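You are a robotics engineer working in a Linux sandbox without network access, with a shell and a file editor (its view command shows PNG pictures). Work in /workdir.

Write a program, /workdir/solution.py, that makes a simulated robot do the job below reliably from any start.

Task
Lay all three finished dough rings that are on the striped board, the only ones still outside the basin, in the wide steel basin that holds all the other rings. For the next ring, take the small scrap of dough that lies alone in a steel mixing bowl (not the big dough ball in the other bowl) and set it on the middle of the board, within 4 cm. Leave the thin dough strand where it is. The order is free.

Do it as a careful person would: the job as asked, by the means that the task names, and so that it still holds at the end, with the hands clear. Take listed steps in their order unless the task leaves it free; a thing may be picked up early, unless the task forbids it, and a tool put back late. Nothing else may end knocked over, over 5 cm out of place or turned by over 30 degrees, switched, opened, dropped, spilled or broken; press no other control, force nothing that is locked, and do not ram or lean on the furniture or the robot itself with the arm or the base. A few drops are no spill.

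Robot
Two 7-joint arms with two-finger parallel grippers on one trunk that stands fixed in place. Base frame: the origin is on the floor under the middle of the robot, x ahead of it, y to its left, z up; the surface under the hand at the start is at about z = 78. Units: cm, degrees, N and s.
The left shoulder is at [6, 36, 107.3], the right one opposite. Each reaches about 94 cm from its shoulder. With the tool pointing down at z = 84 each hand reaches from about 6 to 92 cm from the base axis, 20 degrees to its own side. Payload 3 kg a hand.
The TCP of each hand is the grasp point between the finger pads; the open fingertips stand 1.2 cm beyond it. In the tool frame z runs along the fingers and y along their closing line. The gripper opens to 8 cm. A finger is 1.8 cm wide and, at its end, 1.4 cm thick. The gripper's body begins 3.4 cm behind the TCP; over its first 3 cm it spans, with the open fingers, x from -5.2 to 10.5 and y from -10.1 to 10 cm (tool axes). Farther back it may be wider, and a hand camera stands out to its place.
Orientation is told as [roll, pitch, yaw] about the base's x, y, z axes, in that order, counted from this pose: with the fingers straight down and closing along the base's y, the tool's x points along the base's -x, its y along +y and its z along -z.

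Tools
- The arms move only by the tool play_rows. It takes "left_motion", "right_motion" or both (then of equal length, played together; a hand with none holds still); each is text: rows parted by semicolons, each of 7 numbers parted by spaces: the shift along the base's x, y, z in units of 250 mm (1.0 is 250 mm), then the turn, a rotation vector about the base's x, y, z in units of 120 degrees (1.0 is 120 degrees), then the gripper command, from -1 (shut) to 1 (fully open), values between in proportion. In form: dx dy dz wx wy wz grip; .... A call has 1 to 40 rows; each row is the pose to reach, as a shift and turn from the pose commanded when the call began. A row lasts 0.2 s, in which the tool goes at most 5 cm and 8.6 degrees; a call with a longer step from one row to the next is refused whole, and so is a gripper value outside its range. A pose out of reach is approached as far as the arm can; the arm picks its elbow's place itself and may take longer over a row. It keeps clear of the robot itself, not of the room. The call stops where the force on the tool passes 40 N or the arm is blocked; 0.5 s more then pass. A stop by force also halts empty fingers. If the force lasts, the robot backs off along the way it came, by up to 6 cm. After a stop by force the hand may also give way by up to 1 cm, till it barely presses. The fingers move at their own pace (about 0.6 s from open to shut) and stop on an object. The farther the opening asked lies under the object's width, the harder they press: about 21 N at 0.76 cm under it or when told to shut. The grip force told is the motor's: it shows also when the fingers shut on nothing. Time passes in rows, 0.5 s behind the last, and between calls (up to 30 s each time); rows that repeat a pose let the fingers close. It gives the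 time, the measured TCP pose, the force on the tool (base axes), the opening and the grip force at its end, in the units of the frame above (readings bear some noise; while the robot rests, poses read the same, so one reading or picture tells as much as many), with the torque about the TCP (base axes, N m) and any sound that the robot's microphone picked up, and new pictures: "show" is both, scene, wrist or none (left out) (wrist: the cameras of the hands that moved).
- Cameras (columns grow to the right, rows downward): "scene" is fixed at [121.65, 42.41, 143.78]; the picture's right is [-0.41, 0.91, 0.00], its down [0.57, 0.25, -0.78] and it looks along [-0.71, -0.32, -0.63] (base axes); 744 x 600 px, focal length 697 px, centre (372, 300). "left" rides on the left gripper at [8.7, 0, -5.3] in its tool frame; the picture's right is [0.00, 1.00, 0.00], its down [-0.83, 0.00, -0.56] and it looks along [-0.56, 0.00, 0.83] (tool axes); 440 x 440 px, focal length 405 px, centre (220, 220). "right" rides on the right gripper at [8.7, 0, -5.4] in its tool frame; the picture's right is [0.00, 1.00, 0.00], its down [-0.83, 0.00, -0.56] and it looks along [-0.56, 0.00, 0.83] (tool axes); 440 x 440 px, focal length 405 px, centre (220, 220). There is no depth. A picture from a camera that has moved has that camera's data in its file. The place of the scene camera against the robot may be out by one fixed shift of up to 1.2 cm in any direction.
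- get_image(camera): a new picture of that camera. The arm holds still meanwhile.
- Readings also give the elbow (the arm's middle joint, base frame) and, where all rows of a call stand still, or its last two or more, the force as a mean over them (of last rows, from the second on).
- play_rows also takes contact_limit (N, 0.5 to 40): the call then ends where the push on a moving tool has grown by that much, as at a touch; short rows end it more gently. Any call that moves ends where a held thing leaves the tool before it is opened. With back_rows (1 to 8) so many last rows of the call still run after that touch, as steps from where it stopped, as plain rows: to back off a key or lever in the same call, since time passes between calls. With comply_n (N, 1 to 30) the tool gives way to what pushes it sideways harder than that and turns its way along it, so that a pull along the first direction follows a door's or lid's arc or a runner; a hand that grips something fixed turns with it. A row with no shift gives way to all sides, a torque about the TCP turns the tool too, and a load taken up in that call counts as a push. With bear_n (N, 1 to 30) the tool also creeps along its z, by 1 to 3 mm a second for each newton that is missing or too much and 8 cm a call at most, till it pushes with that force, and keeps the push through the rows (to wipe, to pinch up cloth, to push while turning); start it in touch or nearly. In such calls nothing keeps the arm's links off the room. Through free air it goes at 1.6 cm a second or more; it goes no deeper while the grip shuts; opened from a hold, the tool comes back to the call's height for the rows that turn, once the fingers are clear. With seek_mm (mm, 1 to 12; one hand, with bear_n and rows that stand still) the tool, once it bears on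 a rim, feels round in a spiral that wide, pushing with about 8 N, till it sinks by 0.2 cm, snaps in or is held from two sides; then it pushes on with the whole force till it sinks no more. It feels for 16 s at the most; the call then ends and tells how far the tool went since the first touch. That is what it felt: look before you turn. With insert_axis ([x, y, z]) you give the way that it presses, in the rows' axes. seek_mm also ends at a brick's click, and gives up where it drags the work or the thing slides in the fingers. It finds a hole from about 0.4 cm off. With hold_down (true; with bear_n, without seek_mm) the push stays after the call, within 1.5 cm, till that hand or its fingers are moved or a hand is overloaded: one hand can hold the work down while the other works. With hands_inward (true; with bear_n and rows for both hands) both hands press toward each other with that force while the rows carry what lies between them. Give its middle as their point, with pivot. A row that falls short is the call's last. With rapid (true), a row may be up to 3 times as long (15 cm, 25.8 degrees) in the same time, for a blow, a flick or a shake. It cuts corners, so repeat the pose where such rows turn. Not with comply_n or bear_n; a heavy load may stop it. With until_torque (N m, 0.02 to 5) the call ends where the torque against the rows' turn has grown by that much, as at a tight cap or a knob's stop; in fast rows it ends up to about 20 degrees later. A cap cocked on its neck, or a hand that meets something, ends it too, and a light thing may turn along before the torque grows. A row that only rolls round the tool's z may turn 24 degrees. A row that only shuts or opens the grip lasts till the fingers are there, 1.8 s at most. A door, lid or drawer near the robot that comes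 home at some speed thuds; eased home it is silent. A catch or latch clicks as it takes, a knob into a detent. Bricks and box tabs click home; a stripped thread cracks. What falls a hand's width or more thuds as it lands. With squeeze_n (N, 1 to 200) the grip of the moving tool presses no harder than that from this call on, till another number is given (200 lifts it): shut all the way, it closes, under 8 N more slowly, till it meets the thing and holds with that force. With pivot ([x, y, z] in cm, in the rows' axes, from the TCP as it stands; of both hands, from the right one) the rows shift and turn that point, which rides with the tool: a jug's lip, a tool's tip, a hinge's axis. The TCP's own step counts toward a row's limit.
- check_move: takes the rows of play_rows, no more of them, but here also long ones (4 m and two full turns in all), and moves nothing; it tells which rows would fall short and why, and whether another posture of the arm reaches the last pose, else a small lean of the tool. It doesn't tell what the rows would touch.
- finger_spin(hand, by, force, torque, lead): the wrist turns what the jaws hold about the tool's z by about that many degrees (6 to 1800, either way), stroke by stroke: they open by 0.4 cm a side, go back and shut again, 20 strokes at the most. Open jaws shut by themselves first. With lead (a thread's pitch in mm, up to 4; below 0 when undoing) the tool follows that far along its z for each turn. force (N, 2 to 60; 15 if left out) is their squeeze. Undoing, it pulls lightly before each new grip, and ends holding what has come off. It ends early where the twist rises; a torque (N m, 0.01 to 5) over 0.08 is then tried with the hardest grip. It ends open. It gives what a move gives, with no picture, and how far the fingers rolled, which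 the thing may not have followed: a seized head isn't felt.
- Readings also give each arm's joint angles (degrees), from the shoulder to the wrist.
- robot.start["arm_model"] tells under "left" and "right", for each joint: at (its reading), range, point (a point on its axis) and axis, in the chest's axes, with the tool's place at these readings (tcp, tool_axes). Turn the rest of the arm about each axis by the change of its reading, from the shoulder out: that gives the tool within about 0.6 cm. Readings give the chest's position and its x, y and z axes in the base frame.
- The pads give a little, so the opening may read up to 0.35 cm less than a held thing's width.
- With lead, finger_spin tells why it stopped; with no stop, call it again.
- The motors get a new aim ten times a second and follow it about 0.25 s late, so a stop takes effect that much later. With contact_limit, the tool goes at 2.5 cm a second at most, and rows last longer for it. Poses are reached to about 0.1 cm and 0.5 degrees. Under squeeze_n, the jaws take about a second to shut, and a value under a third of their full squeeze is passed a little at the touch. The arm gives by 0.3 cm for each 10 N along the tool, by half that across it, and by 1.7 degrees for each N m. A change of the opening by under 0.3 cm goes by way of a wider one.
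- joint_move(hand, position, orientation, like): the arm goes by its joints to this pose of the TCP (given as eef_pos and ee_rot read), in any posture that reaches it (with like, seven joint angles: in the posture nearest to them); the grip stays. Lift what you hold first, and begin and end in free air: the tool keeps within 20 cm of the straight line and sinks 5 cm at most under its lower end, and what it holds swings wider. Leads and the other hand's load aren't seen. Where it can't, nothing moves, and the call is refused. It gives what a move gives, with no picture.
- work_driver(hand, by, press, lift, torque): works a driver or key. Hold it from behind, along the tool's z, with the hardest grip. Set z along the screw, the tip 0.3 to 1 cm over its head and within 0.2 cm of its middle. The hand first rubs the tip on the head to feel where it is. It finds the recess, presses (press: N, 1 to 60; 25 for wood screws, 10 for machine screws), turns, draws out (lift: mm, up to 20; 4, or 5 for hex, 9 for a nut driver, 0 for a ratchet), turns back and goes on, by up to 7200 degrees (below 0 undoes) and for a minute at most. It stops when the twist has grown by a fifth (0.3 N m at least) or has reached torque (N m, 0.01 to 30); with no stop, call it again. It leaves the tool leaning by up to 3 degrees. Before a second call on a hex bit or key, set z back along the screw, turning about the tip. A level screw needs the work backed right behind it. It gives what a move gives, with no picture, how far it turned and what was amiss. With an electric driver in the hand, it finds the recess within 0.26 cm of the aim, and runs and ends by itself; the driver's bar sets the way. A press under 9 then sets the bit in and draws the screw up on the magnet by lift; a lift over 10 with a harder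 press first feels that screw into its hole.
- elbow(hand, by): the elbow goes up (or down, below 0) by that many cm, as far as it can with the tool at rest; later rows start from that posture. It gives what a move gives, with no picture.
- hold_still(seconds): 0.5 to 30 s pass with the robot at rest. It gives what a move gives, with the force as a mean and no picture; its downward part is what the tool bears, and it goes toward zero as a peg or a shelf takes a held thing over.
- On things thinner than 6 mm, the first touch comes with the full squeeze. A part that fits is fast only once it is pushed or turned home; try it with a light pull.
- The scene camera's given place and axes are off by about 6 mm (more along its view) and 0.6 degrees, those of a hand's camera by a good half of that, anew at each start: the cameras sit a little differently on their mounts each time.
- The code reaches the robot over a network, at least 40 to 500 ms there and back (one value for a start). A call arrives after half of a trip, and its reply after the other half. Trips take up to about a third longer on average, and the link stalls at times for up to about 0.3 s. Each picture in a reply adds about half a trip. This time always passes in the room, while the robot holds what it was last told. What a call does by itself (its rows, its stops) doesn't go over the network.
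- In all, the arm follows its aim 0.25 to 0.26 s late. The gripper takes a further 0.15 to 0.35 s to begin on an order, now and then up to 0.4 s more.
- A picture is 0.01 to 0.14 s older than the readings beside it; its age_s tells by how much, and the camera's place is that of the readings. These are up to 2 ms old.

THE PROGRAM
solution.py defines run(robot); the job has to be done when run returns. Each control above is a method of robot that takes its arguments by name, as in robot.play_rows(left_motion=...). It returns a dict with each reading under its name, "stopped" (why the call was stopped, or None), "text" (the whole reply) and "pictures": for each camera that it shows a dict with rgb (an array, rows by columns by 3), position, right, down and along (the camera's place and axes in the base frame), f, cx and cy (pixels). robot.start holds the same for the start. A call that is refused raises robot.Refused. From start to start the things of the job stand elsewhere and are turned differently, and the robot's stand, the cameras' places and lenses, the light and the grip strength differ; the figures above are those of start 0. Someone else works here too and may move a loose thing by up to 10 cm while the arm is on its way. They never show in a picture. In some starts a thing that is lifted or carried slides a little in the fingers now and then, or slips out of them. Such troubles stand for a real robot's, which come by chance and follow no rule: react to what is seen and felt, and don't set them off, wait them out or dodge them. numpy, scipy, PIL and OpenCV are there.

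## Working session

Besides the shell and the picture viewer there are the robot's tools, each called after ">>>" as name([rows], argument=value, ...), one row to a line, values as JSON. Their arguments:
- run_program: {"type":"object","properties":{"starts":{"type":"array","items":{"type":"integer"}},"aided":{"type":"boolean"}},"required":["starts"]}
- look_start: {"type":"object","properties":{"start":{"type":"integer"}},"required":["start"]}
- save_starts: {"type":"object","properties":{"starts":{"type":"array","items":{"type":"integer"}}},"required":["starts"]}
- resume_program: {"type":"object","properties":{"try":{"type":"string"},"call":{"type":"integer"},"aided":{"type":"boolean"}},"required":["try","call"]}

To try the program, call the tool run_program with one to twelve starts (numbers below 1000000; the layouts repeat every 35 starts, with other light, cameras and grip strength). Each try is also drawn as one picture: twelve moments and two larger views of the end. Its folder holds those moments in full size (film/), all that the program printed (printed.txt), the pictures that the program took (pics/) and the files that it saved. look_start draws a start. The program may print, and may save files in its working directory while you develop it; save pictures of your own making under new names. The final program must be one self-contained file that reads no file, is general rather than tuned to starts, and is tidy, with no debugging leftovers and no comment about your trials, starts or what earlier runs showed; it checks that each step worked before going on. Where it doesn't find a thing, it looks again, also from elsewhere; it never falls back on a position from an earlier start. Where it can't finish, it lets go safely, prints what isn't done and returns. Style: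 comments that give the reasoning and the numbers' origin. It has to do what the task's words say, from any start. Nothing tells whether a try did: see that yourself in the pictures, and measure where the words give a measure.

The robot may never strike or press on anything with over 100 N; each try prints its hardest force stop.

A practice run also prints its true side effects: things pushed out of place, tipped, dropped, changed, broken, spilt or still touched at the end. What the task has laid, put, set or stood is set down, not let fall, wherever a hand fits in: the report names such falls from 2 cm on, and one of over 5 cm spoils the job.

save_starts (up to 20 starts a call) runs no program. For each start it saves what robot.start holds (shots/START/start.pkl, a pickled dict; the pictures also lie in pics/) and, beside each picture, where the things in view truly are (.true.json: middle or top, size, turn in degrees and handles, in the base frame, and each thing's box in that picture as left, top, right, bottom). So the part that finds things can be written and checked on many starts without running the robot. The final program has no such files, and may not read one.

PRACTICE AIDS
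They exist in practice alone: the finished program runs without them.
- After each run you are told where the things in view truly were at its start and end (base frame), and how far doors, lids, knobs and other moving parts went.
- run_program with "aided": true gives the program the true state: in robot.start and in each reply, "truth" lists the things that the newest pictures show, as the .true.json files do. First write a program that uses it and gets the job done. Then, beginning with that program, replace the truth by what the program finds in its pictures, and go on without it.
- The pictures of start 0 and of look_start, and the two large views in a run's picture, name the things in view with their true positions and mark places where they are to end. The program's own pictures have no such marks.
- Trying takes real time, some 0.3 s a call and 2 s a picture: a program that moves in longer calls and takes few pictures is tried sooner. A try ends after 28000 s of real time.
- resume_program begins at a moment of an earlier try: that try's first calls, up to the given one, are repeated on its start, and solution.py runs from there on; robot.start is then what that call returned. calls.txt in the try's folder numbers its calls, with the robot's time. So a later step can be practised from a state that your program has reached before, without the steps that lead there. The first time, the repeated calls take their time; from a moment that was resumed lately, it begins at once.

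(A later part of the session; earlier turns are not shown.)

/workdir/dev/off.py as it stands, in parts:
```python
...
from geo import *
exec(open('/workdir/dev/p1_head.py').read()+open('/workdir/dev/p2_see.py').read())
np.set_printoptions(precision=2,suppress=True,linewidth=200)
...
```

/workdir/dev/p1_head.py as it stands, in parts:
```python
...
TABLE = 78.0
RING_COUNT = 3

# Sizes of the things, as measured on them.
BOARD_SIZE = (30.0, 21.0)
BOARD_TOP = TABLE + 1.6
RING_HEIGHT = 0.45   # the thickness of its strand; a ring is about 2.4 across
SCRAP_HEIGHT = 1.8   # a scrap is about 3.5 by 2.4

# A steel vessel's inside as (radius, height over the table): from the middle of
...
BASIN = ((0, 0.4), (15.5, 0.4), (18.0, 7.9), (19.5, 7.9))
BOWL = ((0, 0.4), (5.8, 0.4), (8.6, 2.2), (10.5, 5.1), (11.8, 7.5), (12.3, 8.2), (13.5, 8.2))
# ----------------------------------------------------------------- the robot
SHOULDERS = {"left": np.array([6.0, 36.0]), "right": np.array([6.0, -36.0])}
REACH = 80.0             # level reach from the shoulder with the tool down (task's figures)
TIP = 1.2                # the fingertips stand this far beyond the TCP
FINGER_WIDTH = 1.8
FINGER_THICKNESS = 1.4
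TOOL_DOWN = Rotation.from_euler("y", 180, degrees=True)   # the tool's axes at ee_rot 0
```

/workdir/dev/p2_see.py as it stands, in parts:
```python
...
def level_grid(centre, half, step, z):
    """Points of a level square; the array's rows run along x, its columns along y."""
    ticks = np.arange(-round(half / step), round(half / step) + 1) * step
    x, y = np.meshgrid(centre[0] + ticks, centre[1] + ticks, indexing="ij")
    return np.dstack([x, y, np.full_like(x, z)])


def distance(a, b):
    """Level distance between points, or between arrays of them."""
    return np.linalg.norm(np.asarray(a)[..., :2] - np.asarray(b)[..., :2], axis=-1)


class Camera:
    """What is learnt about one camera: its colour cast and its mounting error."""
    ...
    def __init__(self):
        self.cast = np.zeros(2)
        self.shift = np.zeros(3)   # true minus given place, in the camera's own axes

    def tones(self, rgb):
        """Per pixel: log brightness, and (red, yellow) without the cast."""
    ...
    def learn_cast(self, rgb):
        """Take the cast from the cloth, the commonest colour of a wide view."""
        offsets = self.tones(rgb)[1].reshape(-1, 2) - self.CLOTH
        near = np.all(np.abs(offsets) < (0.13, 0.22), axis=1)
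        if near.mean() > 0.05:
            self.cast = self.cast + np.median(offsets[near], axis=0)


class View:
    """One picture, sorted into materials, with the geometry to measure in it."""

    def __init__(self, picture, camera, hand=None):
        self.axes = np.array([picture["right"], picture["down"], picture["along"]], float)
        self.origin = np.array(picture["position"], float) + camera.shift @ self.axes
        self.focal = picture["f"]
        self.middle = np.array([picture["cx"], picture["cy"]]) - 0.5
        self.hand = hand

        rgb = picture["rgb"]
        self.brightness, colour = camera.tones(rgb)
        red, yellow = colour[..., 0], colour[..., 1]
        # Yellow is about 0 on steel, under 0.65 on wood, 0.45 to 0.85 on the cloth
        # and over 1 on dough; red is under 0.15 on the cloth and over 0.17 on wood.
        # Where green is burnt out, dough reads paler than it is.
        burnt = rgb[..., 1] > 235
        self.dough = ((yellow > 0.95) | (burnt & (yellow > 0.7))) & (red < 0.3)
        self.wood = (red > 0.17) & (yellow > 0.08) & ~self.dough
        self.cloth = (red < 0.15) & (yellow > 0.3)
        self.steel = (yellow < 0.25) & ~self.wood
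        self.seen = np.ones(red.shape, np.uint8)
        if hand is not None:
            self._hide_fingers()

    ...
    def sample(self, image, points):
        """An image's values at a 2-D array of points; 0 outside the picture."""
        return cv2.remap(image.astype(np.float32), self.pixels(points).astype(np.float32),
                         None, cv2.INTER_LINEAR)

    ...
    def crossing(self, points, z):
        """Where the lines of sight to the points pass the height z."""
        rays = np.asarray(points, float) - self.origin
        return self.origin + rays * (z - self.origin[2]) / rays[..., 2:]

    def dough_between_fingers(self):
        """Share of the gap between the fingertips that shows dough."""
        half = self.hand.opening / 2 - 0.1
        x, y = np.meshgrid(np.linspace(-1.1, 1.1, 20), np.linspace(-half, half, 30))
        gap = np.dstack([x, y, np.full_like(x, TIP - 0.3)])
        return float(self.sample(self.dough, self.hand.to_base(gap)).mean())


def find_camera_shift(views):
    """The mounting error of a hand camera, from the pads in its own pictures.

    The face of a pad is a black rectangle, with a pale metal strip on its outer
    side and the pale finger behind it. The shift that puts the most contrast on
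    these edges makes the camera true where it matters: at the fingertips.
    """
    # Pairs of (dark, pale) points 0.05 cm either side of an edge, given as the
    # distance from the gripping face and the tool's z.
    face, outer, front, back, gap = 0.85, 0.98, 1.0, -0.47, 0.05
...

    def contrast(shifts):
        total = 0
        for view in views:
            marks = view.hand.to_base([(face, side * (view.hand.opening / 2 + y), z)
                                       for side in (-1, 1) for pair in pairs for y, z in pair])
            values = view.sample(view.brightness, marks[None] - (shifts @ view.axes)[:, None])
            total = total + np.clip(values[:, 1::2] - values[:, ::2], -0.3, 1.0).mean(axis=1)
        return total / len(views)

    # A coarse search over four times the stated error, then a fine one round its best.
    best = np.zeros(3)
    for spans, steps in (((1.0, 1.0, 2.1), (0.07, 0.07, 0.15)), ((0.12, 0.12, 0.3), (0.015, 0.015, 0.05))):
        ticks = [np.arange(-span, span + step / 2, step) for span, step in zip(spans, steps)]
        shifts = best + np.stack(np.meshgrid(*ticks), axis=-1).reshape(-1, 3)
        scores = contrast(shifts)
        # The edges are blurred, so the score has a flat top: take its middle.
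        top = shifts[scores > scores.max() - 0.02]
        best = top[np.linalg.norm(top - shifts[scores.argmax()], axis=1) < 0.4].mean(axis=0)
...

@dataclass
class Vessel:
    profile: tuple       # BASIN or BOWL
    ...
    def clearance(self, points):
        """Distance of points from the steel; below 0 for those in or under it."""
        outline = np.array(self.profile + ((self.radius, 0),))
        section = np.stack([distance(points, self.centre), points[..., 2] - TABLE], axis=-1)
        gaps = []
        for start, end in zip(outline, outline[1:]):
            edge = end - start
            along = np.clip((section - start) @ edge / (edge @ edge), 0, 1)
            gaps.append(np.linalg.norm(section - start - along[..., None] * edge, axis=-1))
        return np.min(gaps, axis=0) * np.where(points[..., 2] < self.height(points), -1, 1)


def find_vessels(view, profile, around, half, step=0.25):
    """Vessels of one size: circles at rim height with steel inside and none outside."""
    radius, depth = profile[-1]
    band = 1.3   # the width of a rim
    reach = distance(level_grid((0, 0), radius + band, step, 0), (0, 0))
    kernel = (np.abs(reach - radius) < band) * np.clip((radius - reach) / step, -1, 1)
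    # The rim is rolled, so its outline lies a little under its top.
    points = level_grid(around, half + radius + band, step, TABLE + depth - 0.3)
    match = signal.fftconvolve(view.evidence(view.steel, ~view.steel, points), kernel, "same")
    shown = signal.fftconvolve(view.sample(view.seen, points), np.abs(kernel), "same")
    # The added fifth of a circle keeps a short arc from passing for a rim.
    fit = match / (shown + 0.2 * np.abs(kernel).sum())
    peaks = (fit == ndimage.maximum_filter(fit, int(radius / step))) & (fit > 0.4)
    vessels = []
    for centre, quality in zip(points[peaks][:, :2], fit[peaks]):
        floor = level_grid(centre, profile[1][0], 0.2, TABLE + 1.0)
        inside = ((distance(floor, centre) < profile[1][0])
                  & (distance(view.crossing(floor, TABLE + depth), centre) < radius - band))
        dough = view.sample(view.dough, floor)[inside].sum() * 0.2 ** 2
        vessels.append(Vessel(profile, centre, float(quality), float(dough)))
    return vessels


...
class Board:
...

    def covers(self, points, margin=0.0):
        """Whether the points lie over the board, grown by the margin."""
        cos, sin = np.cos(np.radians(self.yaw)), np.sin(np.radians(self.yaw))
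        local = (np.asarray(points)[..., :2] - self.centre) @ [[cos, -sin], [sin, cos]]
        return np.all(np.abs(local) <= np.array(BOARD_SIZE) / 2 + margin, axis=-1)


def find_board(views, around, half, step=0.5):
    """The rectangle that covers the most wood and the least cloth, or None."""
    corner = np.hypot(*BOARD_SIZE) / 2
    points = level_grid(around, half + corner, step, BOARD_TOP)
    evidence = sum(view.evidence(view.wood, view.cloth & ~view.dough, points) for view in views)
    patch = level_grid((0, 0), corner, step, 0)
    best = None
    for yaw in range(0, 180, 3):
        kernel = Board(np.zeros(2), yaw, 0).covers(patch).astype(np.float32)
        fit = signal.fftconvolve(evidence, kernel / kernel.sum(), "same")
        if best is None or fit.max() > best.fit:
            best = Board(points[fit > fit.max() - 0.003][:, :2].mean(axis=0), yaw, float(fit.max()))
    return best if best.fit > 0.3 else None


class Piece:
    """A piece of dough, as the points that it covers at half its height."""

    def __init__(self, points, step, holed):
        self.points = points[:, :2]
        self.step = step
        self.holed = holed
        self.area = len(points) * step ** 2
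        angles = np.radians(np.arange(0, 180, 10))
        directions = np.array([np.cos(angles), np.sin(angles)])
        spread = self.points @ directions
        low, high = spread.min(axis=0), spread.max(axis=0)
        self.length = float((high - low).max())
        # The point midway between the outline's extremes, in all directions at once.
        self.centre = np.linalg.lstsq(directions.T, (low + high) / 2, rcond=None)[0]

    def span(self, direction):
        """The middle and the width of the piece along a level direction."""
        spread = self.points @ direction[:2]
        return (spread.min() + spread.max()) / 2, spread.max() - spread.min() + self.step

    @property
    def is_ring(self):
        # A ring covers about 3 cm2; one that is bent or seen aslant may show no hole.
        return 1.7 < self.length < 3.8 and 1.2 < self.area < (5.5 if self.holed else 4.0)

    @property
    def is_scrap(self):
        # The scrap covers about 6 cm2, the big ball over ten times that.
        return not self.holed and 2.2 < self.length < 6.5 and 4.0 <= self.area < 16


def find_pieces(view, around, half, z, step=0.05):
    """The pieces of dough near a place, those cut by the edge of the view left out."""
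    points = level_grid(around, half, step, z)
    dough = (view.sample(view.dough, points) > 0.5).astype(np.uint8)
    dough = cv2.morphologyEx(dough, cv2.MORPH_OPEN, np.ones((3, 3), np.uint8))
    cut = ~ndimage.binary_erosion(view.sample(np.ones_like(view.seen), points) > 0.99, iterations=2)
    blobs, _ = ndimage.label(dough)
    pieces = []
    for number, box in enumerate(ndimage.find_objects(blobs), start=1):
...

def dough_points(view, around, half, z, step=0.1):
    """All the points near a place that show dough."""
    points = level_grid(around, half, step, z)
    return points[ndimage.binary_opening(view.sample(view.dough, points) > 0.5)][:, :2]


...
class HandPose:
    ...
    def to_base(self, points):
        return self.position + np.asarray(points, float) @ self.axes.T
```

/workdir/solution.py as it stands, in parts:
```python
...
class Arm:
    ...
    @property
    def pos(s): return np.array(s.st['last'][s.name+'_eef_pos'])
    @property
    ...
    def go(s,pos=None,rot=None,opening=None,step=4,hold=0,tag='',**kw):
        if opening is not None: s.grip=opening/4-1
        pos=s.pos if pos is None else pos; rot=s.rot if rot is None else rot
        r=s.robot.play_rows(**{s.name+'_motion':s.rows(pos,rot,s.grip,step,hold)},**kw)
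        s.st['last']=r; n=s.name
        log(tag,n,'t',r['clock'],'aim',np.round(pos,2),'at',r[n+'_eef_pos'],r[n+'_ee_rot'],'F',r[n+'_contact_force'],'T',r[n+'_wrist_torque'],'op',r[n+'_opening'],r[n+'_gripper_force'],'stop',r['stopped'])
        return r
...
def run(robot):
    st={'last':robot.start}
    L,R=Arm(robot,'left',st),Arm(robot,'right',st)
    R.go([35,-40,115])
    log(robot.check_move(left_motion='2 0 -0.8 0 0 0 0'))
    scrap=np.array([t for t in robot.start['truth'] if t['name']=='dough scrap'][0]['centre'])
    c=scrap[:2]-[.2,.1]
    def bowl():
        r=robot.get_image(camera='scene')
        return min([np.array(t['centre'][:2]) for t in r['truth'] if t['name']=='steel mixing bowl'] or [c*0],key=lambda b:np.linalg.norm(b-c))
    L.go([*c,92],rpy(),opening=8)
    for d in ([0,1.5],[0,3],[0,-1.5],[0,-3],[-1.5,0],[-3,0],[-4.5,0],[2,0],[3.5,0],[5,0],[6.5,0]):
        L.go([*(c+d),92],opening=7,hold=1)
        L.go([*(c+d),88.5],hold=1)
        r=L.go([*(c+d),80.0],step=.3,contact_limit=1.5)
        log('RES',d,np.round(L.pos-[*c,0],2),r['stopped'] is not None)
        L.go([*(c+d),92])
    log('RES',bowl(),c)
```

View /workdir/dev/t.png

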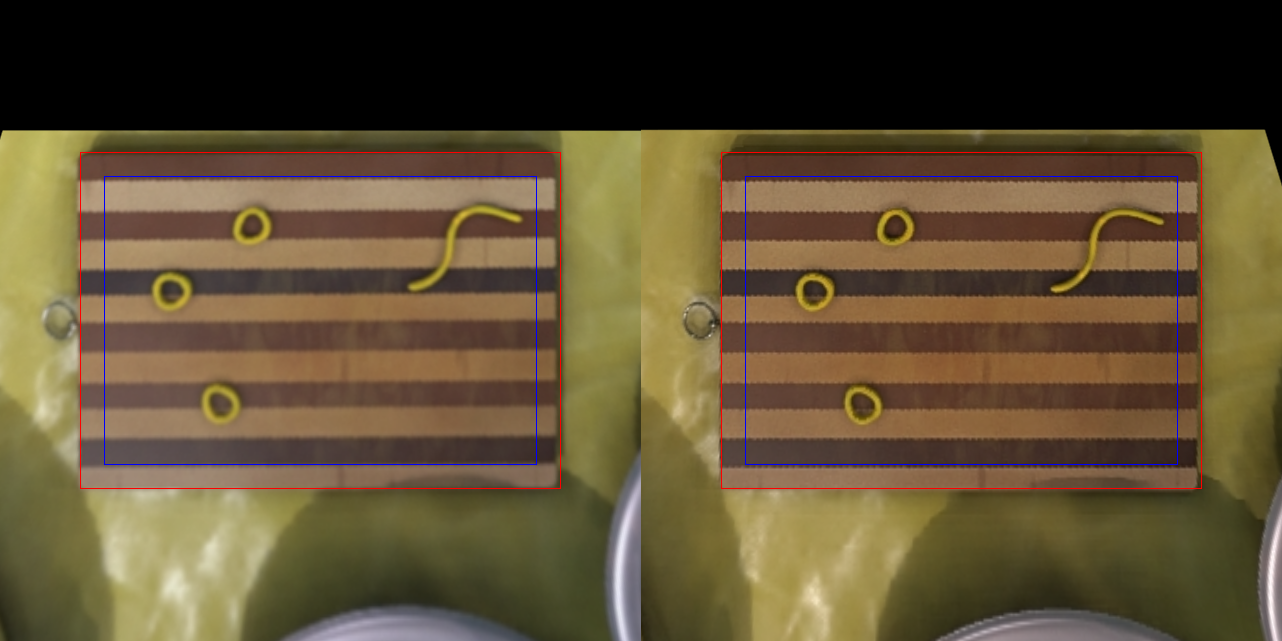

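```bash
cd /workdir/dev; python3 - <<'EOF'
s=open('p1_head.py').read()
s=s.replace('''RING_HEIGHT = 0.45   # the thickness of its strand; a ring is about 2.4 across
SCRAP_HEIGHT = 1.8   # a scrap is about 3.5 by 2.4
''','''RING_HEIGHT = 0.45   # the thickness of its strand; a ring is about 2.4 across
SCRAP_HEIGHT = 1.8   # the scrap is about 3.5 by 2.4
''')
s=s.replace('''SHOULDERS = {"left": np.array([6.0, 36.0]), "right": np.array([6.0, -36.0])}
REACH = 80.0             # level reach from the shoulder with the tool down (task's figures)
TIP = 1.2 ''','''SIDES = {"left": 1, "right": -1}   # the sign of y on each arm's side
SHOULDER = np.array([6.0, 36.0])
TIP = 1.2 ''')
s=s.replace('''# the tool's axes at ee_rot 0
''','''# the tool's axes at ee_rot 0

# The parts of a hand that come lowest after the fingers, in the tool's axes:
# the underside of its body, the box in front of that, and the camera.
HAND = np.array([(x, y, -3.5) for x in (-1.8, 1.8) for y in np.linspace(-10.1, 10.1, 9)]
                + [(-5.2, y, -3.5) for y in (-2.3, 0, 2.3)]
                + [(x, y, -4.9) for x in (5.0, 8.0, 10.5) for y in (-2.2, 0, 2.2)])

# Places for the fingertips, given for the left arm and mirrored for the right.
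CLEAR = TABLE + 10.5     # 2.3 over the highest rim: for close looks and for carrying
PARKED = (28.0, 60.0, TABLE + 39)   # out of the way of the other arm and of the cameras
VIEWPOINTS = [(x, y, TABLE + 41) for x, y in ((36, 25), (36, 50), (54, 20), (24, 22))]
''')
open('p1_head.py','w').write(s)

s=open('p2_see.py').read()
s=s.replace('''        self.shift = np.zeros(3)   # true minus given place, in the camera's own axes
''','''        self.shift = np.zeros(3)   # true minus given place, in the camera's own axes
        self.calibrated = False
''')
s=s.replace("def __init__(self, picture, camera, hand=None):","def __init__(self, picture, camera, hand=None, on_steel=False):")
s=s.replace('''        # Where green is burnt out, dough reads paler than it is.
        burnt = rgb[..., 1] > 235
        self.dough = ((yellow > 0.95) | (burnt & (yellow > 0.7))) & (red < 0.3)
''','''        # Dough reads paler where green is burnt out, and paler still in the glare
        # of a steel floor, where there is no cloth to mistake it for.
        threshold = 0.55 if on_steel else np.where(rgb[..., 1] > 235, 0.7, 0.95)
        self.dough = (yellow > threshold) & (red < 0.3)
''')
s=s.replace('''@dataclass
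class Vessel:''','''@dataclass(eq=False)
class Vessel:''').replace('''@dataclass
class Board:''','''@dataclass(eq=False)
class Board:''')
s=s.replace('''        return np.min(gaps, axis=0) * np.where(points[..., 2] < self.height(points), -1, 1)
''','''        return np.min(gaps, axis=0) * np.where(points[..., 2] < self.height(points), -1, 1)

    def find_again(self, view):
        """This vessel as the view shows it, or None."""
        found = [vessel for vessel in find_vessels(view, self.profile, self.centre, MOVED, 0.125)
                 if distance(vessel.centre, self.centre) < MOVED and vessel.fit > 0.5]
        return max(found, key=lambda vessel: vessel.fit, default=None)
''')
s=s.replace("def find_vessels(view, profile, around, half, step=0.25):","def find_vessels(view, profile, around, half, step):")
s=s.replace('''        return np.all(np.abs(local) <= np.array(BOARD_SIZE) / 2 + margin, axis=-1)
''','''        return np.all(np.abs(local) <= np.array(BOARD_SIZE) / 2, axis=-1)

    def find_again(self, view):
        """This board as the view shows it, or None."""
        return find_board([view], self.centre, MOVED, 0.25)
''')
s=s.replace('''    def covers(self, points, margin=0.0):
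        """Whether the points lie over the board, grown by the margin."""''','''    def covers(self, points):
        """Whether the points lie over the board."""''')
s=s.replace("def find_board(views, around, half, step=0.5):","def find_board(views, around, half, step):")
a=s.index("class Piece:"); b=s.index("def dough_points")
s=s[:a]+'''class Piece:
    """A piece of dough, as the points that it covers at half its height."""

    STEP = 0.05   # the points' spacing: about two pixels at the fingertips

    def __init__(self, points, holed, cut):
        self.points = points[:, :2]
        self.holed = holed
        self.cut = cut   # part of it may lie outside the picture or behind a finger
        self.area = len(points) * self.STEP ** 2
        angles = np.radians(np.arange(0, 180, 10))
        directions = np.column_stack([np.cos(angles), np.sin(angles)])
        middles, widths = np.transpose([self.span(direction) for direction in directions])
        self.width, self.length = widths.min(), widths.max()
        # The point midway between the outline's extremes, in all directions at once.
        self.centre = np.linalg.lstsq(directions, middles, rcond=None)[0]

    def span(self, direction):
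        """The middle and the width of the piece along a level direction."""
        spread = self.points @ direction[:2]
        return (spread.min() + spread.max()) / 2, spread.max() - spread.min() + self.STEP

    def is_ring(self):
        # A ring covers about 3 cm2; one that is bent or seen aslant may show no
        # hole. The strand is three times as long and a fifth as wide.
        return (not self.cut and self.width > 1.3 and 1.8 < self.length < 3.8
                and 1.5 < self.area < (5.5 if self.holed else 4.0))

    def is_scrap(self):
        # The scrap covers 5 to 8 cm2, the big ball about ten times that.
        return not self.cut and not self.holed and self.length < 6.5 and 4.0 <= self.area < 16


def find_pieces(view, around, half, z):
    """The pieces of dough near a place, their middles taken to be at the height z."""
    step = Piece.STEP
    points = level_grid(around, half, step, z)
    dough = ndimage.binary_opening(view.sample(view.dough, points) > 0.5, np.ones((3, 3)))
    edge = ~ndimage.binary_erosion(view.sample(view.seen, points) > 0.99, iterations=2)
    blobs, _ = ndimage.label(dough)
    pieces = []
    for number, box in enumerate(ndimage.find_objects(blobs), start=1):
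        blob = blobs[box] == number
        if blob.sum() * step ** 2 < 0.5:
            continue
        # A ring's hole is about 1.6 cm2; smaller gaps are creases or glints.
        gaps, count = ndimage.label(ndimage.binary_fill_holes(blob) & ~blob)
        holes = [gaps == i for i in range(1, count + 1) if 0.4 < (gaps == i).sum() * step ** 2 < 3.0]
        parts = [blob]
        if holes and blob.sum() * step ** 2 > 5.0:
            # Rings that touch other dough are told apart by their holes.
            parts = [blob & (ndimage.distance_transform_edt(~hole) * step < RING_HEIGHT + 0.1)
                     for hole in holes]
        pieces += [Piece(points[box][part], bool(holes), edge[box][part].any()) for part in parts]
    return pieces


'''+s[b:]
open('p2_see.py','w').write(s)
s=open('p1_head.py').read()
s=s.replace('''RING_COUNT = 3
''','''RING_COUNT = 3
MOVED = 14.0   # how far off a thing is looked for: moved by up to 10, first seen to within 4
''')
open('p1_head.py','w').write(s)
EOF
cat > p3_do.py <<'EOF'


# ==================================================================== moving
class Trouble(Exception):
    """A step did not work; the text says why."""


def attitude(yaw=0.0, lean=0.0):
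    """The tool pointing down, turned by yaw, its camera's side raised by lean."""
    return Rotation.from_euler("yz", [lean, yaw], degrees=True) * TOOL_DOWN


class Arm:
    """One arm. Its moves aim the point midway between the fingertips."""

    def __init__(self, robot, side, readings):
        self.robot = robot
        self.side = side
        self.mirror = np.array([1, SIDES[side], 1])
        self.readings = readings   # shared by both arms and kept up to date
        self.opening = min(readings[f"{side}_opening"], 8.0)   # as commanded

    @property
    def rotation(self):
        return Rotation.from_euler("xyz", self.readings[f"{self.side}_ee_rot"], degrees=True) * TOOL_DOWN

    @property
    def pose(self):
        return HandPose(np.array(self.readings[f"{self.side}_eef_pos"]), self.rotation.as_matrix(),
                        self.readings[f"{self.side}_opening"])

    @property
    def tips(self):
        return self.pose.to_base((0, 0, TIP))

    def _way_to(self, tips, rotation):
        """The TCP's shift and the rotation vector from the measured pose to another."""
        return (np.asarray(tips) - rotation.apply((0, 0, TIP)) - self.pose.position,
                (rotation * self.rotation.inv()).as_rotvec(degrees=True))

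    def _rows(self, shares, shift=(0, 0, 0), turn=(0, 0, 0)):
        """The motion argument for rows at these shares of a shift and a turn."""
        whole = np.concatenate([np.divide(shift, 25), np.divide(turn, 120)])
        rows = (" ".join(f"{value:.5f}" for value in (*share * whole, self.opening / 4 - 1))
                for share in shares[:40])
        return {f"{self.side}_motion": "; ".join(rows)}

    def _play(self, rows, **options):
        """Play rows; returns why they were stopped, or an empty text."""
        self.readings.update(self.robot.play_rows(**rows, **options))
        return self.readings["stopped"] or ""

    def can_reach(self, tips, rotation):
        reply = self.robot.check_move(**self._rows([1], *self._way_to(tips, rotation)))
        return f"{self.side} hand would fall short" not in reply

    def move(self, tips, rotation=None, step=4.0, within=0.5, **options):
        """Go there straight, easing in and out, and correct what is left over."""
        rotation = self.rotation if rotation is None else rotation
        for moves_left in range(4, -1, -1):
            shift, turn = self._way_to(tips, rotation)
            if np.linalg.norm(shift) < within and np.linalg.norm(turn) < 2:
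                return
            if moves_left:
                # The eased ramp is 1.5 times as steep in its middle as on average.
                count = int(np.ceil(1.5 * max(np.linalg.norm(shift) / step, np.linalg.norm(turn) / 8)))
                ramp = np.arange(1, count + 1) / count
                stopped = self._play(self._rows(ramp ** 2 * (3 - 2 * ramp), shift, turn), **options)
                # Whether a light piece has really left the jaws is for the pictures to say.
                if stopped and "left the tool" not in stopped:
                    raise Trouble(f"the {self.side} hand met something on its way")
        if np.linalg.norm(shift) > 1.0 or np.linalg.norm(turn) > 5:
            raise Trouble(f"the {self.side} hand could not get to its place")

    def rise_to(self, z, step=4.0):
        if self.tips[2] < z:
            self.move((*self.tips[:2], z), step=step)

    def lower_to(self, tips):
        """Go down among the things, stopping at a light touch."""
        self.move(tips, step=1.0, within=0.2, contact_limit=4)

    def touch(self, z):
        """Feel down to a surface expected at this height, and stand a hair over it."""
        for _ in range(3):
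            # The arm follows 0.25 s late: in rows of 0.15 cm it overruns a touch
            # by under 0.2 cm, which its own give turns into a few newtons.
            drop = max(self.tips[2] - z + 1.0, 0.3)
            count = int(np.ceil(drop / 0.15))
            stopped = self._play(self._rows(np.arange(1, count + 1) / count, (0, 0, -drop)), contact_limit=2)
            if "as much as was asked" in stopped:
                break
        contact = self.tips[2]
        # Jaws that scrape as they move would trip the force stop.
        for _ in range(6):
            self._play(self._rows([1], (0, 0, 0.06)))
            if self.tips[2] > contact + 0.03:
                break
        if abs(contact - z) > 0.9:
            raise Trouble("the fingertips did not find the surface at its height")

    def grip(self, opening):
        """Set the jaws to an opening, and wait for them: they may start 0.75 s late."""
        self.opening = float(np.clip(opening, 0, 8))
        for _ in range(4):
            self._play(self._rows([0, 0, 0]))
            if abs(self.pose.opening - self.opening) < 0.08:
                break


# =================================================================== the job
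@dataclass(frozen=True)
class Kind:
    """How one kind of piece is known and gripped."""
    name: str
    test: object        # tells whether a Piece is of this kind
    height: float
    squeeze: float      # how far under its width the jaws close
    lengthwise: bool    # gripped across its widest rather than its narrowest


# A ring bends like a hoop and needs 0.25 of squeeze to be lifted; gripped across
# its widest it only gets rounder. The solid scrap holds at far less, and sits
# best in jaws that close on its two long sides.
RING = Kind("ring", Piece.is_ring, RING_HEIGHT, 0.33, True)
SCRAP = Kind("scrap", Piece.is_scrap, SCRAP_HEIGHT, 0.2, False)

PLAY = 1.6   # the open jaws are this much wider than the piece between them


def room_from(points, tips, rotation, opening, length):
    """Level distance of the nearest point from the open fingers and a piece between them."""
    closing = rotation.apply((0, 1, 0))[:2]
    local = np.abs((points - tips[:2]) @ [[closing[1], closing[0]], [-closing[0], closing[1]]])
    outside = np.maximum(local - (length / 2, opening / 2 + FINGER_THICKNESS), 0)
    return np.linalg.norm(outside, axis=1).min(initial=np.inf)


class Job:
    def __init__(self, robot):
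        self.robot = robot
        self.readings = dict(robot.start)
        self.arms = [Arm(robot, side, self.readings) for side in SIDES]
        self.cameras = {name: Camera() for name in ("scene", *SIDES)}
        self.board = self.basin = None
        self.vessels = []
        self.from_scene = {}   # where the scene camera saw a thing when it was last measured
        self.rings_laid = 0

    # ------------------------------------------------------------- looking
    def picture(self, name):
        self.readings.update(self.robot.get_image(camera=name))
        return self.readings["pictures"][name]

    def look(self, arm=None, wide=False):
        """A View from an arm's camera or, without one, from the scene camera.

        A wide view shows plenty of cloth, so it also serves to learn the camera.
        """
        name = arm.side if arm else "scene"
        picture, camera = self.picture(name), self.cameras[name]
        if wide:
            camera.learn_cast(picture["rgb"])
        if arm is None:
            return View(picture, camera)
        if wide and not camera.calibrated:
            shift = find_camera_shift(View(picture, camera, arm.pose))
            if shift is not None:
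                camera.shift, camera.calibrated = shift, True
        on_steel = arm.tips[2] < CLEAR + 1 and any(
            distance(arm.tips, vessel.centre) < vessel.profile[1][0] for vessel in self.vessels)
        return View(picture, camera, arm.pose, on_steel)

    def overlook(self, arm, place, height):
        """A view centred on a place, with the fingertips this high over the table."""
        arm.rise_to(CLEAR)
        # The camera is 8.7 behind and 6.5 over the fingertips and looks 34 degrees ahead.
        ahead = (height + 6.5) * np.tan(np.radians(34)) - 8.7
        arm.move((place[0] - ahead, place[1], TABLE + height), attitude())
        return self.look(arm)

    def survey(self):
        """Find the board and the vessels, from further viewpoints if need be."""
        views = []
        for viewpoint in VIEWPOINTS:
            for arm in self.arms:
                arm.grip(4.0)   # so that both pads are in the picture
                arm.move(viewpoint * arm.mirror, attitude())
            views += [self.look(arm, wide=True) for arm in self.arms]
            # The scene camera sees most but is the least exact, so its view comes last.
            self.take_stock(views + [self.look(wide=True)])
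            if self.board and self.basin and self.bowls():
                break

    def take_stock(self, views):
        """Make one list of the things from all the views."""
        ahead, half = (55.0, 0.0), 70.0   # all of the table that the arms can reach
        self.board = find_board(views, ahead, half, 1.0)
        sightings = [vessel for view in views for profile in (BASIN, BOWL)
                     for vessel in find_vessels(view, profile, ahead, half, 0.5)]
        self.vessels = []
        for best in sorted(sightings, key=lambda vessel: -vessel.fit):
            # Vessels can't overlap: a poorer circle across a better one is a mirage.
            if all(distance(best.centre, other.centre) > best.radius + other.radius - 5
                   for other in self.vessels):
                same = [vessel for vessel in sightings
                        if vessel.profile is best.profile and distance(vessel.centre, best.centre) < 5]
                self.vessels.append(Vessel(best.profile, same[0].centre, best.fit,
                                           max(vessel.dough for vessel in same)))
        # The rings' basin shows over 50 cm2 of dough from above; an empty one shows none.
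        basins = [vessel for vessel in self.vessels if vessel.profile is BASIN and vessel.dough > 10]
        self.basin = max(basins, key=lambda vessel: vessel.dough, default=None)

    def bowls(self):
        """The bowls that may hold the scrap, those that seem to first."""
        return sorted((vessel for vessel in self.vessels if vessel.profile is BOWL and vessel.dough < 16),
                      key=lambda vessel: (vessel.dough < 2, -vessel.fit))

    def measure(self, arm, thing):
        """Look down on the board or a vessel and note where it is now; returns the view."""
        # High enough for the whole outline to be in the picture.
        height = 32 if thing is self.board else 2 * thing.radius
        for aside in ((0, 0), (0, 0), (-8, 0), (0, 8), (0, -8)):
            view = self.overlook(arm, thing.centre + aside, height)
            found = thing.find_again(view)
            if found:
                moved = distance(found.centre, thing.centre)
                vars(thing).update(vars(found))
                # What has moved far lay at the picture's edge: look at it squarely.
                if moved < 4:
                    self.from_scene[thing] = thing.find_again(self.look())
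                    return view
        raise Trouble("the board or a vessel is no longer to be seen")

    def has_moved(self, thing):
        """Whether the scene camera sees the thing elsewhere than when it was measured."""
        then, now = self.from_scene.get(thing), thing.find_again(self.look())
        return not (then and now) or distance(then.centre, now.centre) > 2.5

    def surface(self, place):
        """Height of whatever a piece at this place lies on."""
        if self.board.covers(place):
            return BOARD_TOP
        return max([TABLE] + [float(vessel.height(place)) for vessel in self.vessels])

    def pieces(self, view, kind, around, half):
        """The pieces of one kind that the view shows, each at the height of its own surface."""
        found = []
        for level in (BOARD_TOP, TABLE + 0.2):   # the latter between the cloth and a steel floor
            found += [piece for piece in find_pieces(view, around, half, level + kind.height / 2)
                      if kind.test(piece) and abs(self.surface(piece.centre) - level) < 0.7]
        return found

    def outside_basin(self, view, pieces):
        """Without the pieces in the basin and their mirror images in its wall."""
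        return [piece for piece in pieces
                if distance(view.crossing((*piece.centre, TABLE), self.basin.rim), self.basin.centre)
                > self.basin.radius]

    # ------------------------------------------------------------ planning
    def take_arm(self, *places):
        """The arm that reaches all the places most easily; the other one is parked."""
        arm, other = sorted(self.arms, key=lambda arm: distance(places, SHOULDER * arm.mirror[:2]).max())
        self.park(other)
        return arm

    def park(self, arm):
        if distance(arm.tips, PARKED * arm.mirror) > 1:
            arm.rise_to(CLEAR + 10)
            arm.move(PARKED * arm.mirror, attitude())

    def room_from_steel(self, tips, rotation, opening):
        """How near to a vessel the hand comes with its fingertips there."""
        # The fingers count from a little above their tips, which are meant to touch.
        fingers = [(x * FINGER_WIDTH / 2, y * (opening / 2 + FINGER_THICKNESS), TIP - 1.0)
                   for x in (-1, 1) for y in (-1, 1)]
        points = tips + rotation.apply(np.vstack([HAND, fingers]) - (0, 0, TIP))
        return min((vessel.clearance(points).min() for vessel in self.vessels), default=np.inf)

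    def tips_on(self, place, lean):
        """Where the fingertips are when their lowest edge stands on the surface at a place."""
        return np.array([*place, self.surface(place) + FINGER_WIDTH / 2 * np.sin(np.radians(lean))])

    def plan_grasp(self, arm, view, piece, kind):
        """The yaw and lean that grip the piece best with room for the hand."""
        z = self.surface(piece.centre)
        # The fingers must miss other dough and, from the cloth, the edge of the board.
        others = dough_points(view, piece.centre, 6, z + RING_HEIGHT / 2)
        others = others[distance(others, piece.centre) > piece.length / 2 + 0.3]
        if z < BOARD_TOP:
            around = level_grid(piece.centre, 6, 0.25, z)[..., :2]
            others = np.vstack([others, around[self.board.covers(around)]])
        options = []
        for yaw in range(-170, 171, 10):
            width = piece.span(attitude(yaw).apply((0, 1, 0)))[1]
            # Leaning lets the hand reach a piece that lies near a vessel's wall.
            for lean in (0, 15, 30):
                tips, rotation = self.tips_on(piece.centre, lean), attitude(yaw, lean)
                steel = self.room_from_steel(tips, rotation, width + PLAY)
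                dough = room_from(others, tips, rotation, width + PLAY, FINGER_WIDTH)
                # The hand only just fits in the bowl, closer than its wall is known.
                # The costs are weighed against a centimetre of unwanted width.
                if steel > -0.6:
                    cost = (abs(width - (piece.length if kind.lengthwise else piece.width))
                            + 0.001 * abs(yaw) + 0.02 * lean + 3 * max(0.5 - dough, 0)
                            + 0.2 * max(1.5 - steel, 0) + 4 * max(-0.25 - steel, 0))
                    options.append((cost, yaw, lean))
        for _, yaw, lean in sorted(options)[:20]:
            if arm.can_reach(self.tips_on(piece.centre, lean), attitude(yaw, lean)):
                return yaw, lean
        raise Trouble(f"the hand has no room to grip the {kind.name}")

    def plan_spot(self, view, arm, target, kind, lean):
        """The free spot nearest to the middle of the basin or the board."""
        # The board's middle is asked for within 4 cm; in the basin any spot will do.
        radius = 2.0 if target is self.board else 7.0
        spots = level_grid(target.centre, radius, 0.5, 0)[..., :2].reshape(-1, 2)
        spots = spots[distance(spots, target.centre) <= radius]
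        others = dough_points(view, target.centre, radius + 4, self.surface(target.centre) + RING_HEIGHT / 2)
        rotation, opening = attitude(0, lean), arm.opening + PLAY

        def cost(spot):
            tips = self.tips_on(spot, lean)
            room = min(self.room_from_steel(tips, rotation, opening),
                       room_from(others, tips, rotation, opening, 3.5))
            return 20 * max(0.6 - room, 0) + distance(spot, target.centre)

        return min(spots, key=cost)

    # ------------------------------------------------------------ handling
    def confirm(self, view, piece, kind, within):
        """The piece as a nearer view shows it; it must still be where it was."""
        found = [other for other in self.pieces(view, kind, piece.centre, 6)
                 if distance(other.centre, piece.centre) < within]
        if not found:
            raise Trouble(f"the {kind.name} is not where it was seen")
        return min(found, key=lambda other: distance(other.centre, piece.centre))

    def pick(self, arm, piece, kind):
        """Grip a piece and lift it; returns its place and the lean of the grasp."""
        arm.rise_to(CLEAR)
        arm.move((*piece.centre, CLEAR), attitude())
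        view = self.look(arm)
        piece = self.confirm(view, piece, kind, within=2.0)
        yaw, lean = self.plan_grasp(arm, view, piece, kind)
        closing = attitude(yaw).apply((0, 1, 0))
        arm.grip(piece.span(closing)[1] + PLAY)
        arm.move((*piece.centre, CLEAR), attitude(yaw, lean))

        # A last look from just over it, so that no fingertip lands on dough that was moved.
        floor = self.tips_on(piece.centre, lean)[2]
        arm.lower_to((*piece.centre, floor + kind.height + 1.3))
        piece = self.confirm(self.look(arm), piece, kind, within=1.2)
        arm.lower_to((*piece.centre, floor + kind.height + 0.5))
        arm.touch(floor)

        # Between the pads its width is measured to better than a millimetre. The
        # scrap's far end may leave the picture here, which doesn't alter its width.
        found = find_pieces(self.look(arm), arm.tips, 4, self.surface(piece.centre) + kind.height / 2)
        found = [other for other in found if distance(other.centre, arm.tips) < 1.0]
        if not found:
            raise Trouble(f"the {kind.name} is not between the fingers")
        middle, width = max(found, key=lambda other: other.area).span(closing)
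        arm.move(arm.tips + closing * (middle - arm.tips @ closing), step=0.2, within=0.08)
        arm.grip(width - kind.squeeze)

        arm.rise_to(floor + 3.5, step=0.5)
        view = self.look(arm)
        if view.dough_between_fingers() < 0.15 or self.lies_at(view, piece.centre, kind):
            raise Trouble(f"the {kind.name} did not come up with the hand")
        return piece.centre, lean

    def lies_at(self, view, place, kind):
        """Whether a view from a few centimetres over a place shows dough lying there."""
        points = dough_points(view, place, 1.3, self.surface(place) + kind.height / 2)
        return len(points) * 0.1 ** 2 > 1.2   # a ring covers about twice that

    def lay(self, arm, spot, kind, lean):
        """Set the held piece down on a spot and see that it stays there."""
        floor = self.tips_on(spot, lean)[2]
        arm.move((*spot, CLEAR))
        arm.lower_to((*spot, floor + 1.2))
        # The piece was gripped with the fingertips down on its surface, so it
        # rests on this one when they touch.
        arm.touch(floor)
        if self.look(arm).dough_between_fingers() < 0.12:
            raise Trouble(f"the {kind.name} slipped out on the way")
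        for _ in range(2):
            arm.grip(arm.opening + PLAY)
            arm.rise_to(floor + kind.height + 2.5, step=0.5)
            if self.lies_at(self.look(arm), spot, kind):
                return
            # It clings to a finger: down again, to wipe it off on the surface.
            arm.touch(floor)
            arm.move(arm.tips + (-FINGER_WIDTH / 2, 0, 0), step=0.2, within=0.2)
        raise Trouble(f"the {kind.name} did not stay where it was put")

    def transfer(self, piece, kind, target):
        """Take a piece to the basin or the board."""
        arm = self.take_arm(piece.centre, target.centre)
        origin, lean = self.pick(arm, piece, kind)
        try:
            # It is carried just over the rims, so that a slip is no long fall.
            arm.rise_to(CLEAR, step=2.0)
            arm.move((*target.centre, CLEAR), attitude(0, lean))
            if self.has_moved(target):
                self.measure(arm, target)
                arm.move((*target.centre, CLEAR), attitude(0, lean))
            spot = self.plan_spot(self.look(arm), arm, target, kind, lean)
        except Trouble:
            arm.rise_to(CLEAR)
            self.lay(arm, origin, kind, lean)
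            raise
        self.lay(arm, spot, kind, lean)

    def withdraw(self):
        """After a failed step: open what may still hold dough close over a surface, and rise."""
        for arm in self.arms:
            if arm.tips[2] < CLEAR - 1:
                arm.grip(max(arm.opening, 4.0))
                arm.rise_to(CLEAR, step=1.0)

    # ------------------------------------------------------------ the steps
    def search(self, kind, start, end):
        """A piece that has left its place: look along its way, then to either side."""
        way = (end - start) / max(distance(start, end), 1)
        aside = 20 * np.array([-way[1], way[0]])
        for place in ((start + end) / 2, start + aside, start - aside, end + aside, end - aside):
            try:
                view = self.overlook(self.take_arm(place), place, 30)
            except Trouble:
                continue
            pieces = self.pieces(view, kind, place, 20)
            if kind is RING:
                pieces = self.outside_basin(view, pieces)
            if pieces:
                return min(pieces, key=lambda piece: distance(piece.centre, start))
        return None

    def next_ring(self):
        """A ring that is still outside the basin, or None."""
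        arm = self.take_arm(self.board.centre, self.basin.centre)
        if self.basin not in self.from_scene:
            self.measure(arm, self.basin)
        view = self.measure(arm, self.board)
        rings = self.outside_basin(view, self.pieces(view, RING, self.board.centre, 24))
        if self.rings_laid >= RING_COUNT:
            return next((ring for ring in rings if ring.holed), None)
        if not rings:
            return self.search(RING, self.board.centre, self.basin.centre)
        # The one nearest to the basin first, so that none is carried over another.
        return min(rings, key=lambda ring: (not ring.holed, distance(ring.centre, self.basin.centre)))

    def lay_a_ring(self):
        """One round of the first part; returns True once nothing is left to do."""
        ring = self.next_ring()
        if ring is None:
            return True
        self.transfer(ring, RING, self.basin)
        self.rings_laid += 1
        return False

    def find_scrap(self):
        """The scrap: on the board, in its bowl, or dropped between them."""
        bowls = self.bowls()
        arm = self.take_arm(self.board.centre, *[bowl.centre for bowl in bowls[:1]])
        pieces = self.pieces(self.measure(arm, self.board), SCRAP, self.board.centre, 16)
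        pieces = [piece for piece in pieces if self.board.covers(piece.centre)]
        for bowl in bowls:
            if not pieces:
                view = self.measure(self.take_arm(self.board.centre, bowl.centre), bowl)
                pieces = self.pieces(view, SCRAP, bowl.centre, 9) if bowl.dough < 16 else []
        if pieces:
            return max(pieces, key=lambda piece: piece.area)
        return self.search(SCRAP, bowls[0].centre, self.board.centre) if bowls else None

    def set_the_scrap(self):
        """One round of the second part; returns True once nothing is left to do."""
        scrap = self.find_scrap()
        if scrap is None:
            raise Trouble("the scrap is not to be seen")
        # The task allows 4 cm; the rest is left for the errors of this measurement.
        if distance(scrap.centre, self.board.centre) < 2.7:
            return True
        self.transfer(scrap, SCRAP, self.board)
        return False

    def repeat(self, step, rounds):
        """Repeat a step till it finds its work done; returns the last trouble if it never does."""
        trouble = "too many tries"
        for _ in range(rounds):
            try:
                if step():
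                    return None
            except Trouble as error:
                trouble = str(error)
                self.withdraw()
        return trouble

    def do(self):
        """Do the job; returns what is not done."""
        self.survey()
        if self.board is None:
            return ["anything: the board was not found"]
        undone = []
        trouble = self.repeat(self.lay_a_ring, 12) if self.basin else "the basin was not found"
        if trouble or self.rings_laid < RING_COUNT:
            undone.append(f"the rings: {self.rings_laid} of {RING_COUNT} laid; {trouble or 'no other is to be seen'}")
        trouble = self.repeat(self.set_the_scrap, 7)
        if trouble:
            undone.append(f"the scrap: {trouble}")
        for arm in self.arms:
            self.park(arm)
        return undone


def run(robot):
    job = Job(robot)
    try:
        undone = job.do()
    except (Trouble, robot.Refused) as error:
        undone = [f"the rest of the job: {error}"]
    for part in undone:
        print("Not done:", part)
    if not undone:
        print("Done: three rings laid in the basin, and the scrap set on the middle of the board.")
EOF
python3 - <<'EOF'
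s=open('/workdir/dev/p2_see.py').read()
s=s.replace('def find_camera_shift(views):','def find_camera_shift(view):').replace("from the pads in its own pictures.","from the pads in its own picture.")
a=s.index("    def contrast(shifts):"); b=s.index("    # A coarse search")
s=s[:a]+'''    marks = view.hand.to_base([(face, side * (view.hand.opening / 2 + y), z)
                               for side in (-1, 1) for pair in pairs for y, z in pair])

    def contrast(shifts):
        values = view.sample(view.brightness, marks[None] - (shifts @ view.axes)[:, None])
        return np.clip(values[:, 1::2] - values[:, ::2], -0.3, 1.0).mean(axis=1)

'''+s[b:]
open('/workdir/dev/p2_see.py','w').write(s)
EOF
cat > wrap.py <<'EOF'


# ---- development wrapper (not part of the final program)
import pickle, traceback, os
def log(*a):
    with open('log.txt','a') as f: print(*a,file=f)
np.set_printoptions(precision=2,suppress=True,linewidth=200)
def _short(x):
    if isinstance(x,Piece): return f'Piece({x.centre} w{x.width:.2f} l{x.length:.2f} a{x.area:.1f} h{int(x.holed)} c{int(x.cut)})'
    if isinstance(x,Vessel): return f'V({"B" if x.profile is BASIN else "b"}{x.centre} f{x.fit:.2f} d{x.dough:.0f})'
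    if isinstance(x,Board): return f'Board({x.centre} {x.yaw} f{x.fit:.2f})'
    if isinstance(x,(View,Rotation)): return ''
    if isinstance(x,Arm): return x.side
    if isinstance(x,Kind): return x.name
    if isinstance(x,(list,tuple)): return '['+' '.join(_short(i) for i in x)+']'
    if isinstance(x,(float,np.floating)): return f'{x:.2f}'
    return str(x)
def _trace(cls,name):
    f=getattr(cls,name)
    def g(self,*a,**k):
        try: r=f(self,*a,**k)
        except Exception as e:
            log(' ',name,_short(a),'RAISED',repr(e)); raise
        log(' ',name,_short(a),'->',_short(r)); return r
    setattr(cls,name,g)
for n in 'pieces has_moved plan_grasp plan_spot lies_at pick lay next_ring find_scrap search withdraw'.split(): _trace(Job,n)
for c,n in ((View,'dough_between_fingers'),(Vessel,'find_again'),(Board,'find_again'),(Arm,'can_reach'),(Arm,'touch'),(Arm,'grip')): _trace(c,n)
class _Robot:
    def __init__(s,r): s.r=r; s.start=r.start; s.Refused=r.Refused; s.n=0; s.K={}
    def __getattr__(s,name):
        def f(**k):
            r=getattr(s.r,name)(**k); s.n+=1
            if name=='play_rows':
                h='left' if 'left_motion' in k else 'right'
                log(s.n,h[0],'t',r['clock'],'rows',k[h+'_motion'].count(';')+1,'at',r[h+'_eef_pos'],r[h+'_ee_rot'],'F',r[h+'_contact_force'],'op',r[h+'_opening'],r[h+'_gripper_force'],'STOP '+r['stopped'][:90] if r['stopped'] else '')
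            elif name=='get_image': log(s.n,'image',k['camera'])
            return r
        return f
_run=run
def run(robot):
    stock=Job.take_stock
    def ts(self,v): stock(self,v); log('STOCK',_short(self.board),_short(self.vessels),[(c.cast,c.shift) for c in self.cameras.values()])
    Job.take_stock=ts
    try: _run(_Robot(robot))
    except Exception: log(traceback.format_exc()); print(traceback.format_exc()[-600:])
EOF
cat > build.sh <<'EOF'
#!/bin/bash
cd /workdir/dev; cat p1_head.py p2_see.py p3_do.py "$@" > ../solution.py; python3 -m py_compile ../solution.py && wc -l ../solution.py
EOF
chmod +x build.sh; ./build.sh wrap.py
```

```text
926 ../solution.py
```

>>> run_program(starts=[11,12])

```text
start 11: the program ran to its end; ended at 237 s after 143 calls; force stops 0; side effects: none; picture: runs/009_start11/film.png
truly, at the start (base frame, cm): dough scrap middle [71.2, 23.1, 79.2]; striped board top [44.0, 18.0, 79.6], turned 90.0 degrees; dough ring middle [42.0, 9.0, 79.8]; basin top [68.7, -17.5, 78.4], turned 90.0 degrees; dough ring middle [49.0, 12.0, 79.8]; dough ring middle [38.0, 14.0, 79.8]; steel mixing bowl middle [71.0, 23.0, 82.1], turned 90.0 degrees; striped board middle [44.0, 17.7, 78.8], turned 90.0 degrees; steel mixing bowl middle [56.0, 47.5, 82.1], turned 90.0 degrees; dough strand middle [38.9, 27.0, 79.8]; dough ball middle [56.5, 47.0, 80.5]; wide steel basin middle [68.7, -17.5, 82.0], turned 90.0 degrees; dough ring middle [66.7, -26.4, 78.6]; dough ring middle [66.1, -28.8, 78.6]; dough ring middle [66.6, -31.3, 78.6]; dough ring middle [69.4, -26.9, 78.6]
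truly, at the end (base frame, cm): dough scrap middle [43.1, 18.3, 80.4]; striped board top [44.0, 18.0, 79.6], turned 90.0 degrees; dough ring middle [64.4, -17.6, 78.6]; basin top [68.7, -17.5, 78.4], turned 90.0 degrees; dough ring middle [68.6, -17.5, 78.6]; dough ring middle [72.5, -17.5, 78.6]
truly, parts that move: hanging ring turns from -1 (shut) to 100 (open) degrees: -0.4 at the start, -0.4 to -0.2 on the way, -0.4 at the end
Done: three rings laid in the basin, and the scrap set on the middle of the board.

start 12: the program ran to its end; ended at 283 s after 154 calls; force stops 0; side effects: none; picture: runs/009_start12/film.png
truly, at the start (base frame, cm): dough scrap middle [71.2, 28.1, 79.2]; striped board top [44.0, 23.0, 79.6], turned 90.0 degrees; dough ring middle [42.0, 14.0, 79.8]; basin top [68.7, -12.5, 78.4], turned 90.0 degrees; dough ring middle [49.0, 17.0, 79.8]; dough ring middle [38.0, 19.0, 79.8]; steel mixing bowl middle [56.0, 52.5, 82.1], turned 90.0 degrees; dough ball middle [56.5, 52.0, 80.5]; dough strand middle [38.9, 32.0, 79.8]; steel mixing bowl middle [71.0, 28.0, 82.1], turned 90.0 degrees; hanging ring middle [44.3, 6.5, 78.5], turned to -0.4 degrees (shut -1.0, open 100.0); striped board middle [44.0, 22.7, 78.8], turned 90.0 degrees; wide steel basin middle [68.7, -12.5, 82.0], turned 90.0 degrees; dough ring middle [67.7, 1.4, 78.6]; dough ring middle [68.8, -0.9, 78.6]; dough ring middle [66.7, -21.4, 78.6]
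truly, at the end (base frame, cm): dough scrap middle [43.3, 22.9, 80.4]; striped board top [44.0, 23.0, 79.6], turned 90.0 degrees; dough ring middle [64.7, -12.5, 78.6]; basin top [68.7, -12.5, 78.4], turned 90.0 degrees; dough ring middle [72.3, -12.5, 78.6]; dough ring middle [68.7, -12.5, 78.6]
truly, parts that move: hanging ring turns from -1 (shut) to 100 (open) degrees: -0.4 at the start, -0.4 to -0.2 on the way, -0.4 at the end
Done: three rings laid in the basin, and the scrap set on the middle of the board.
```

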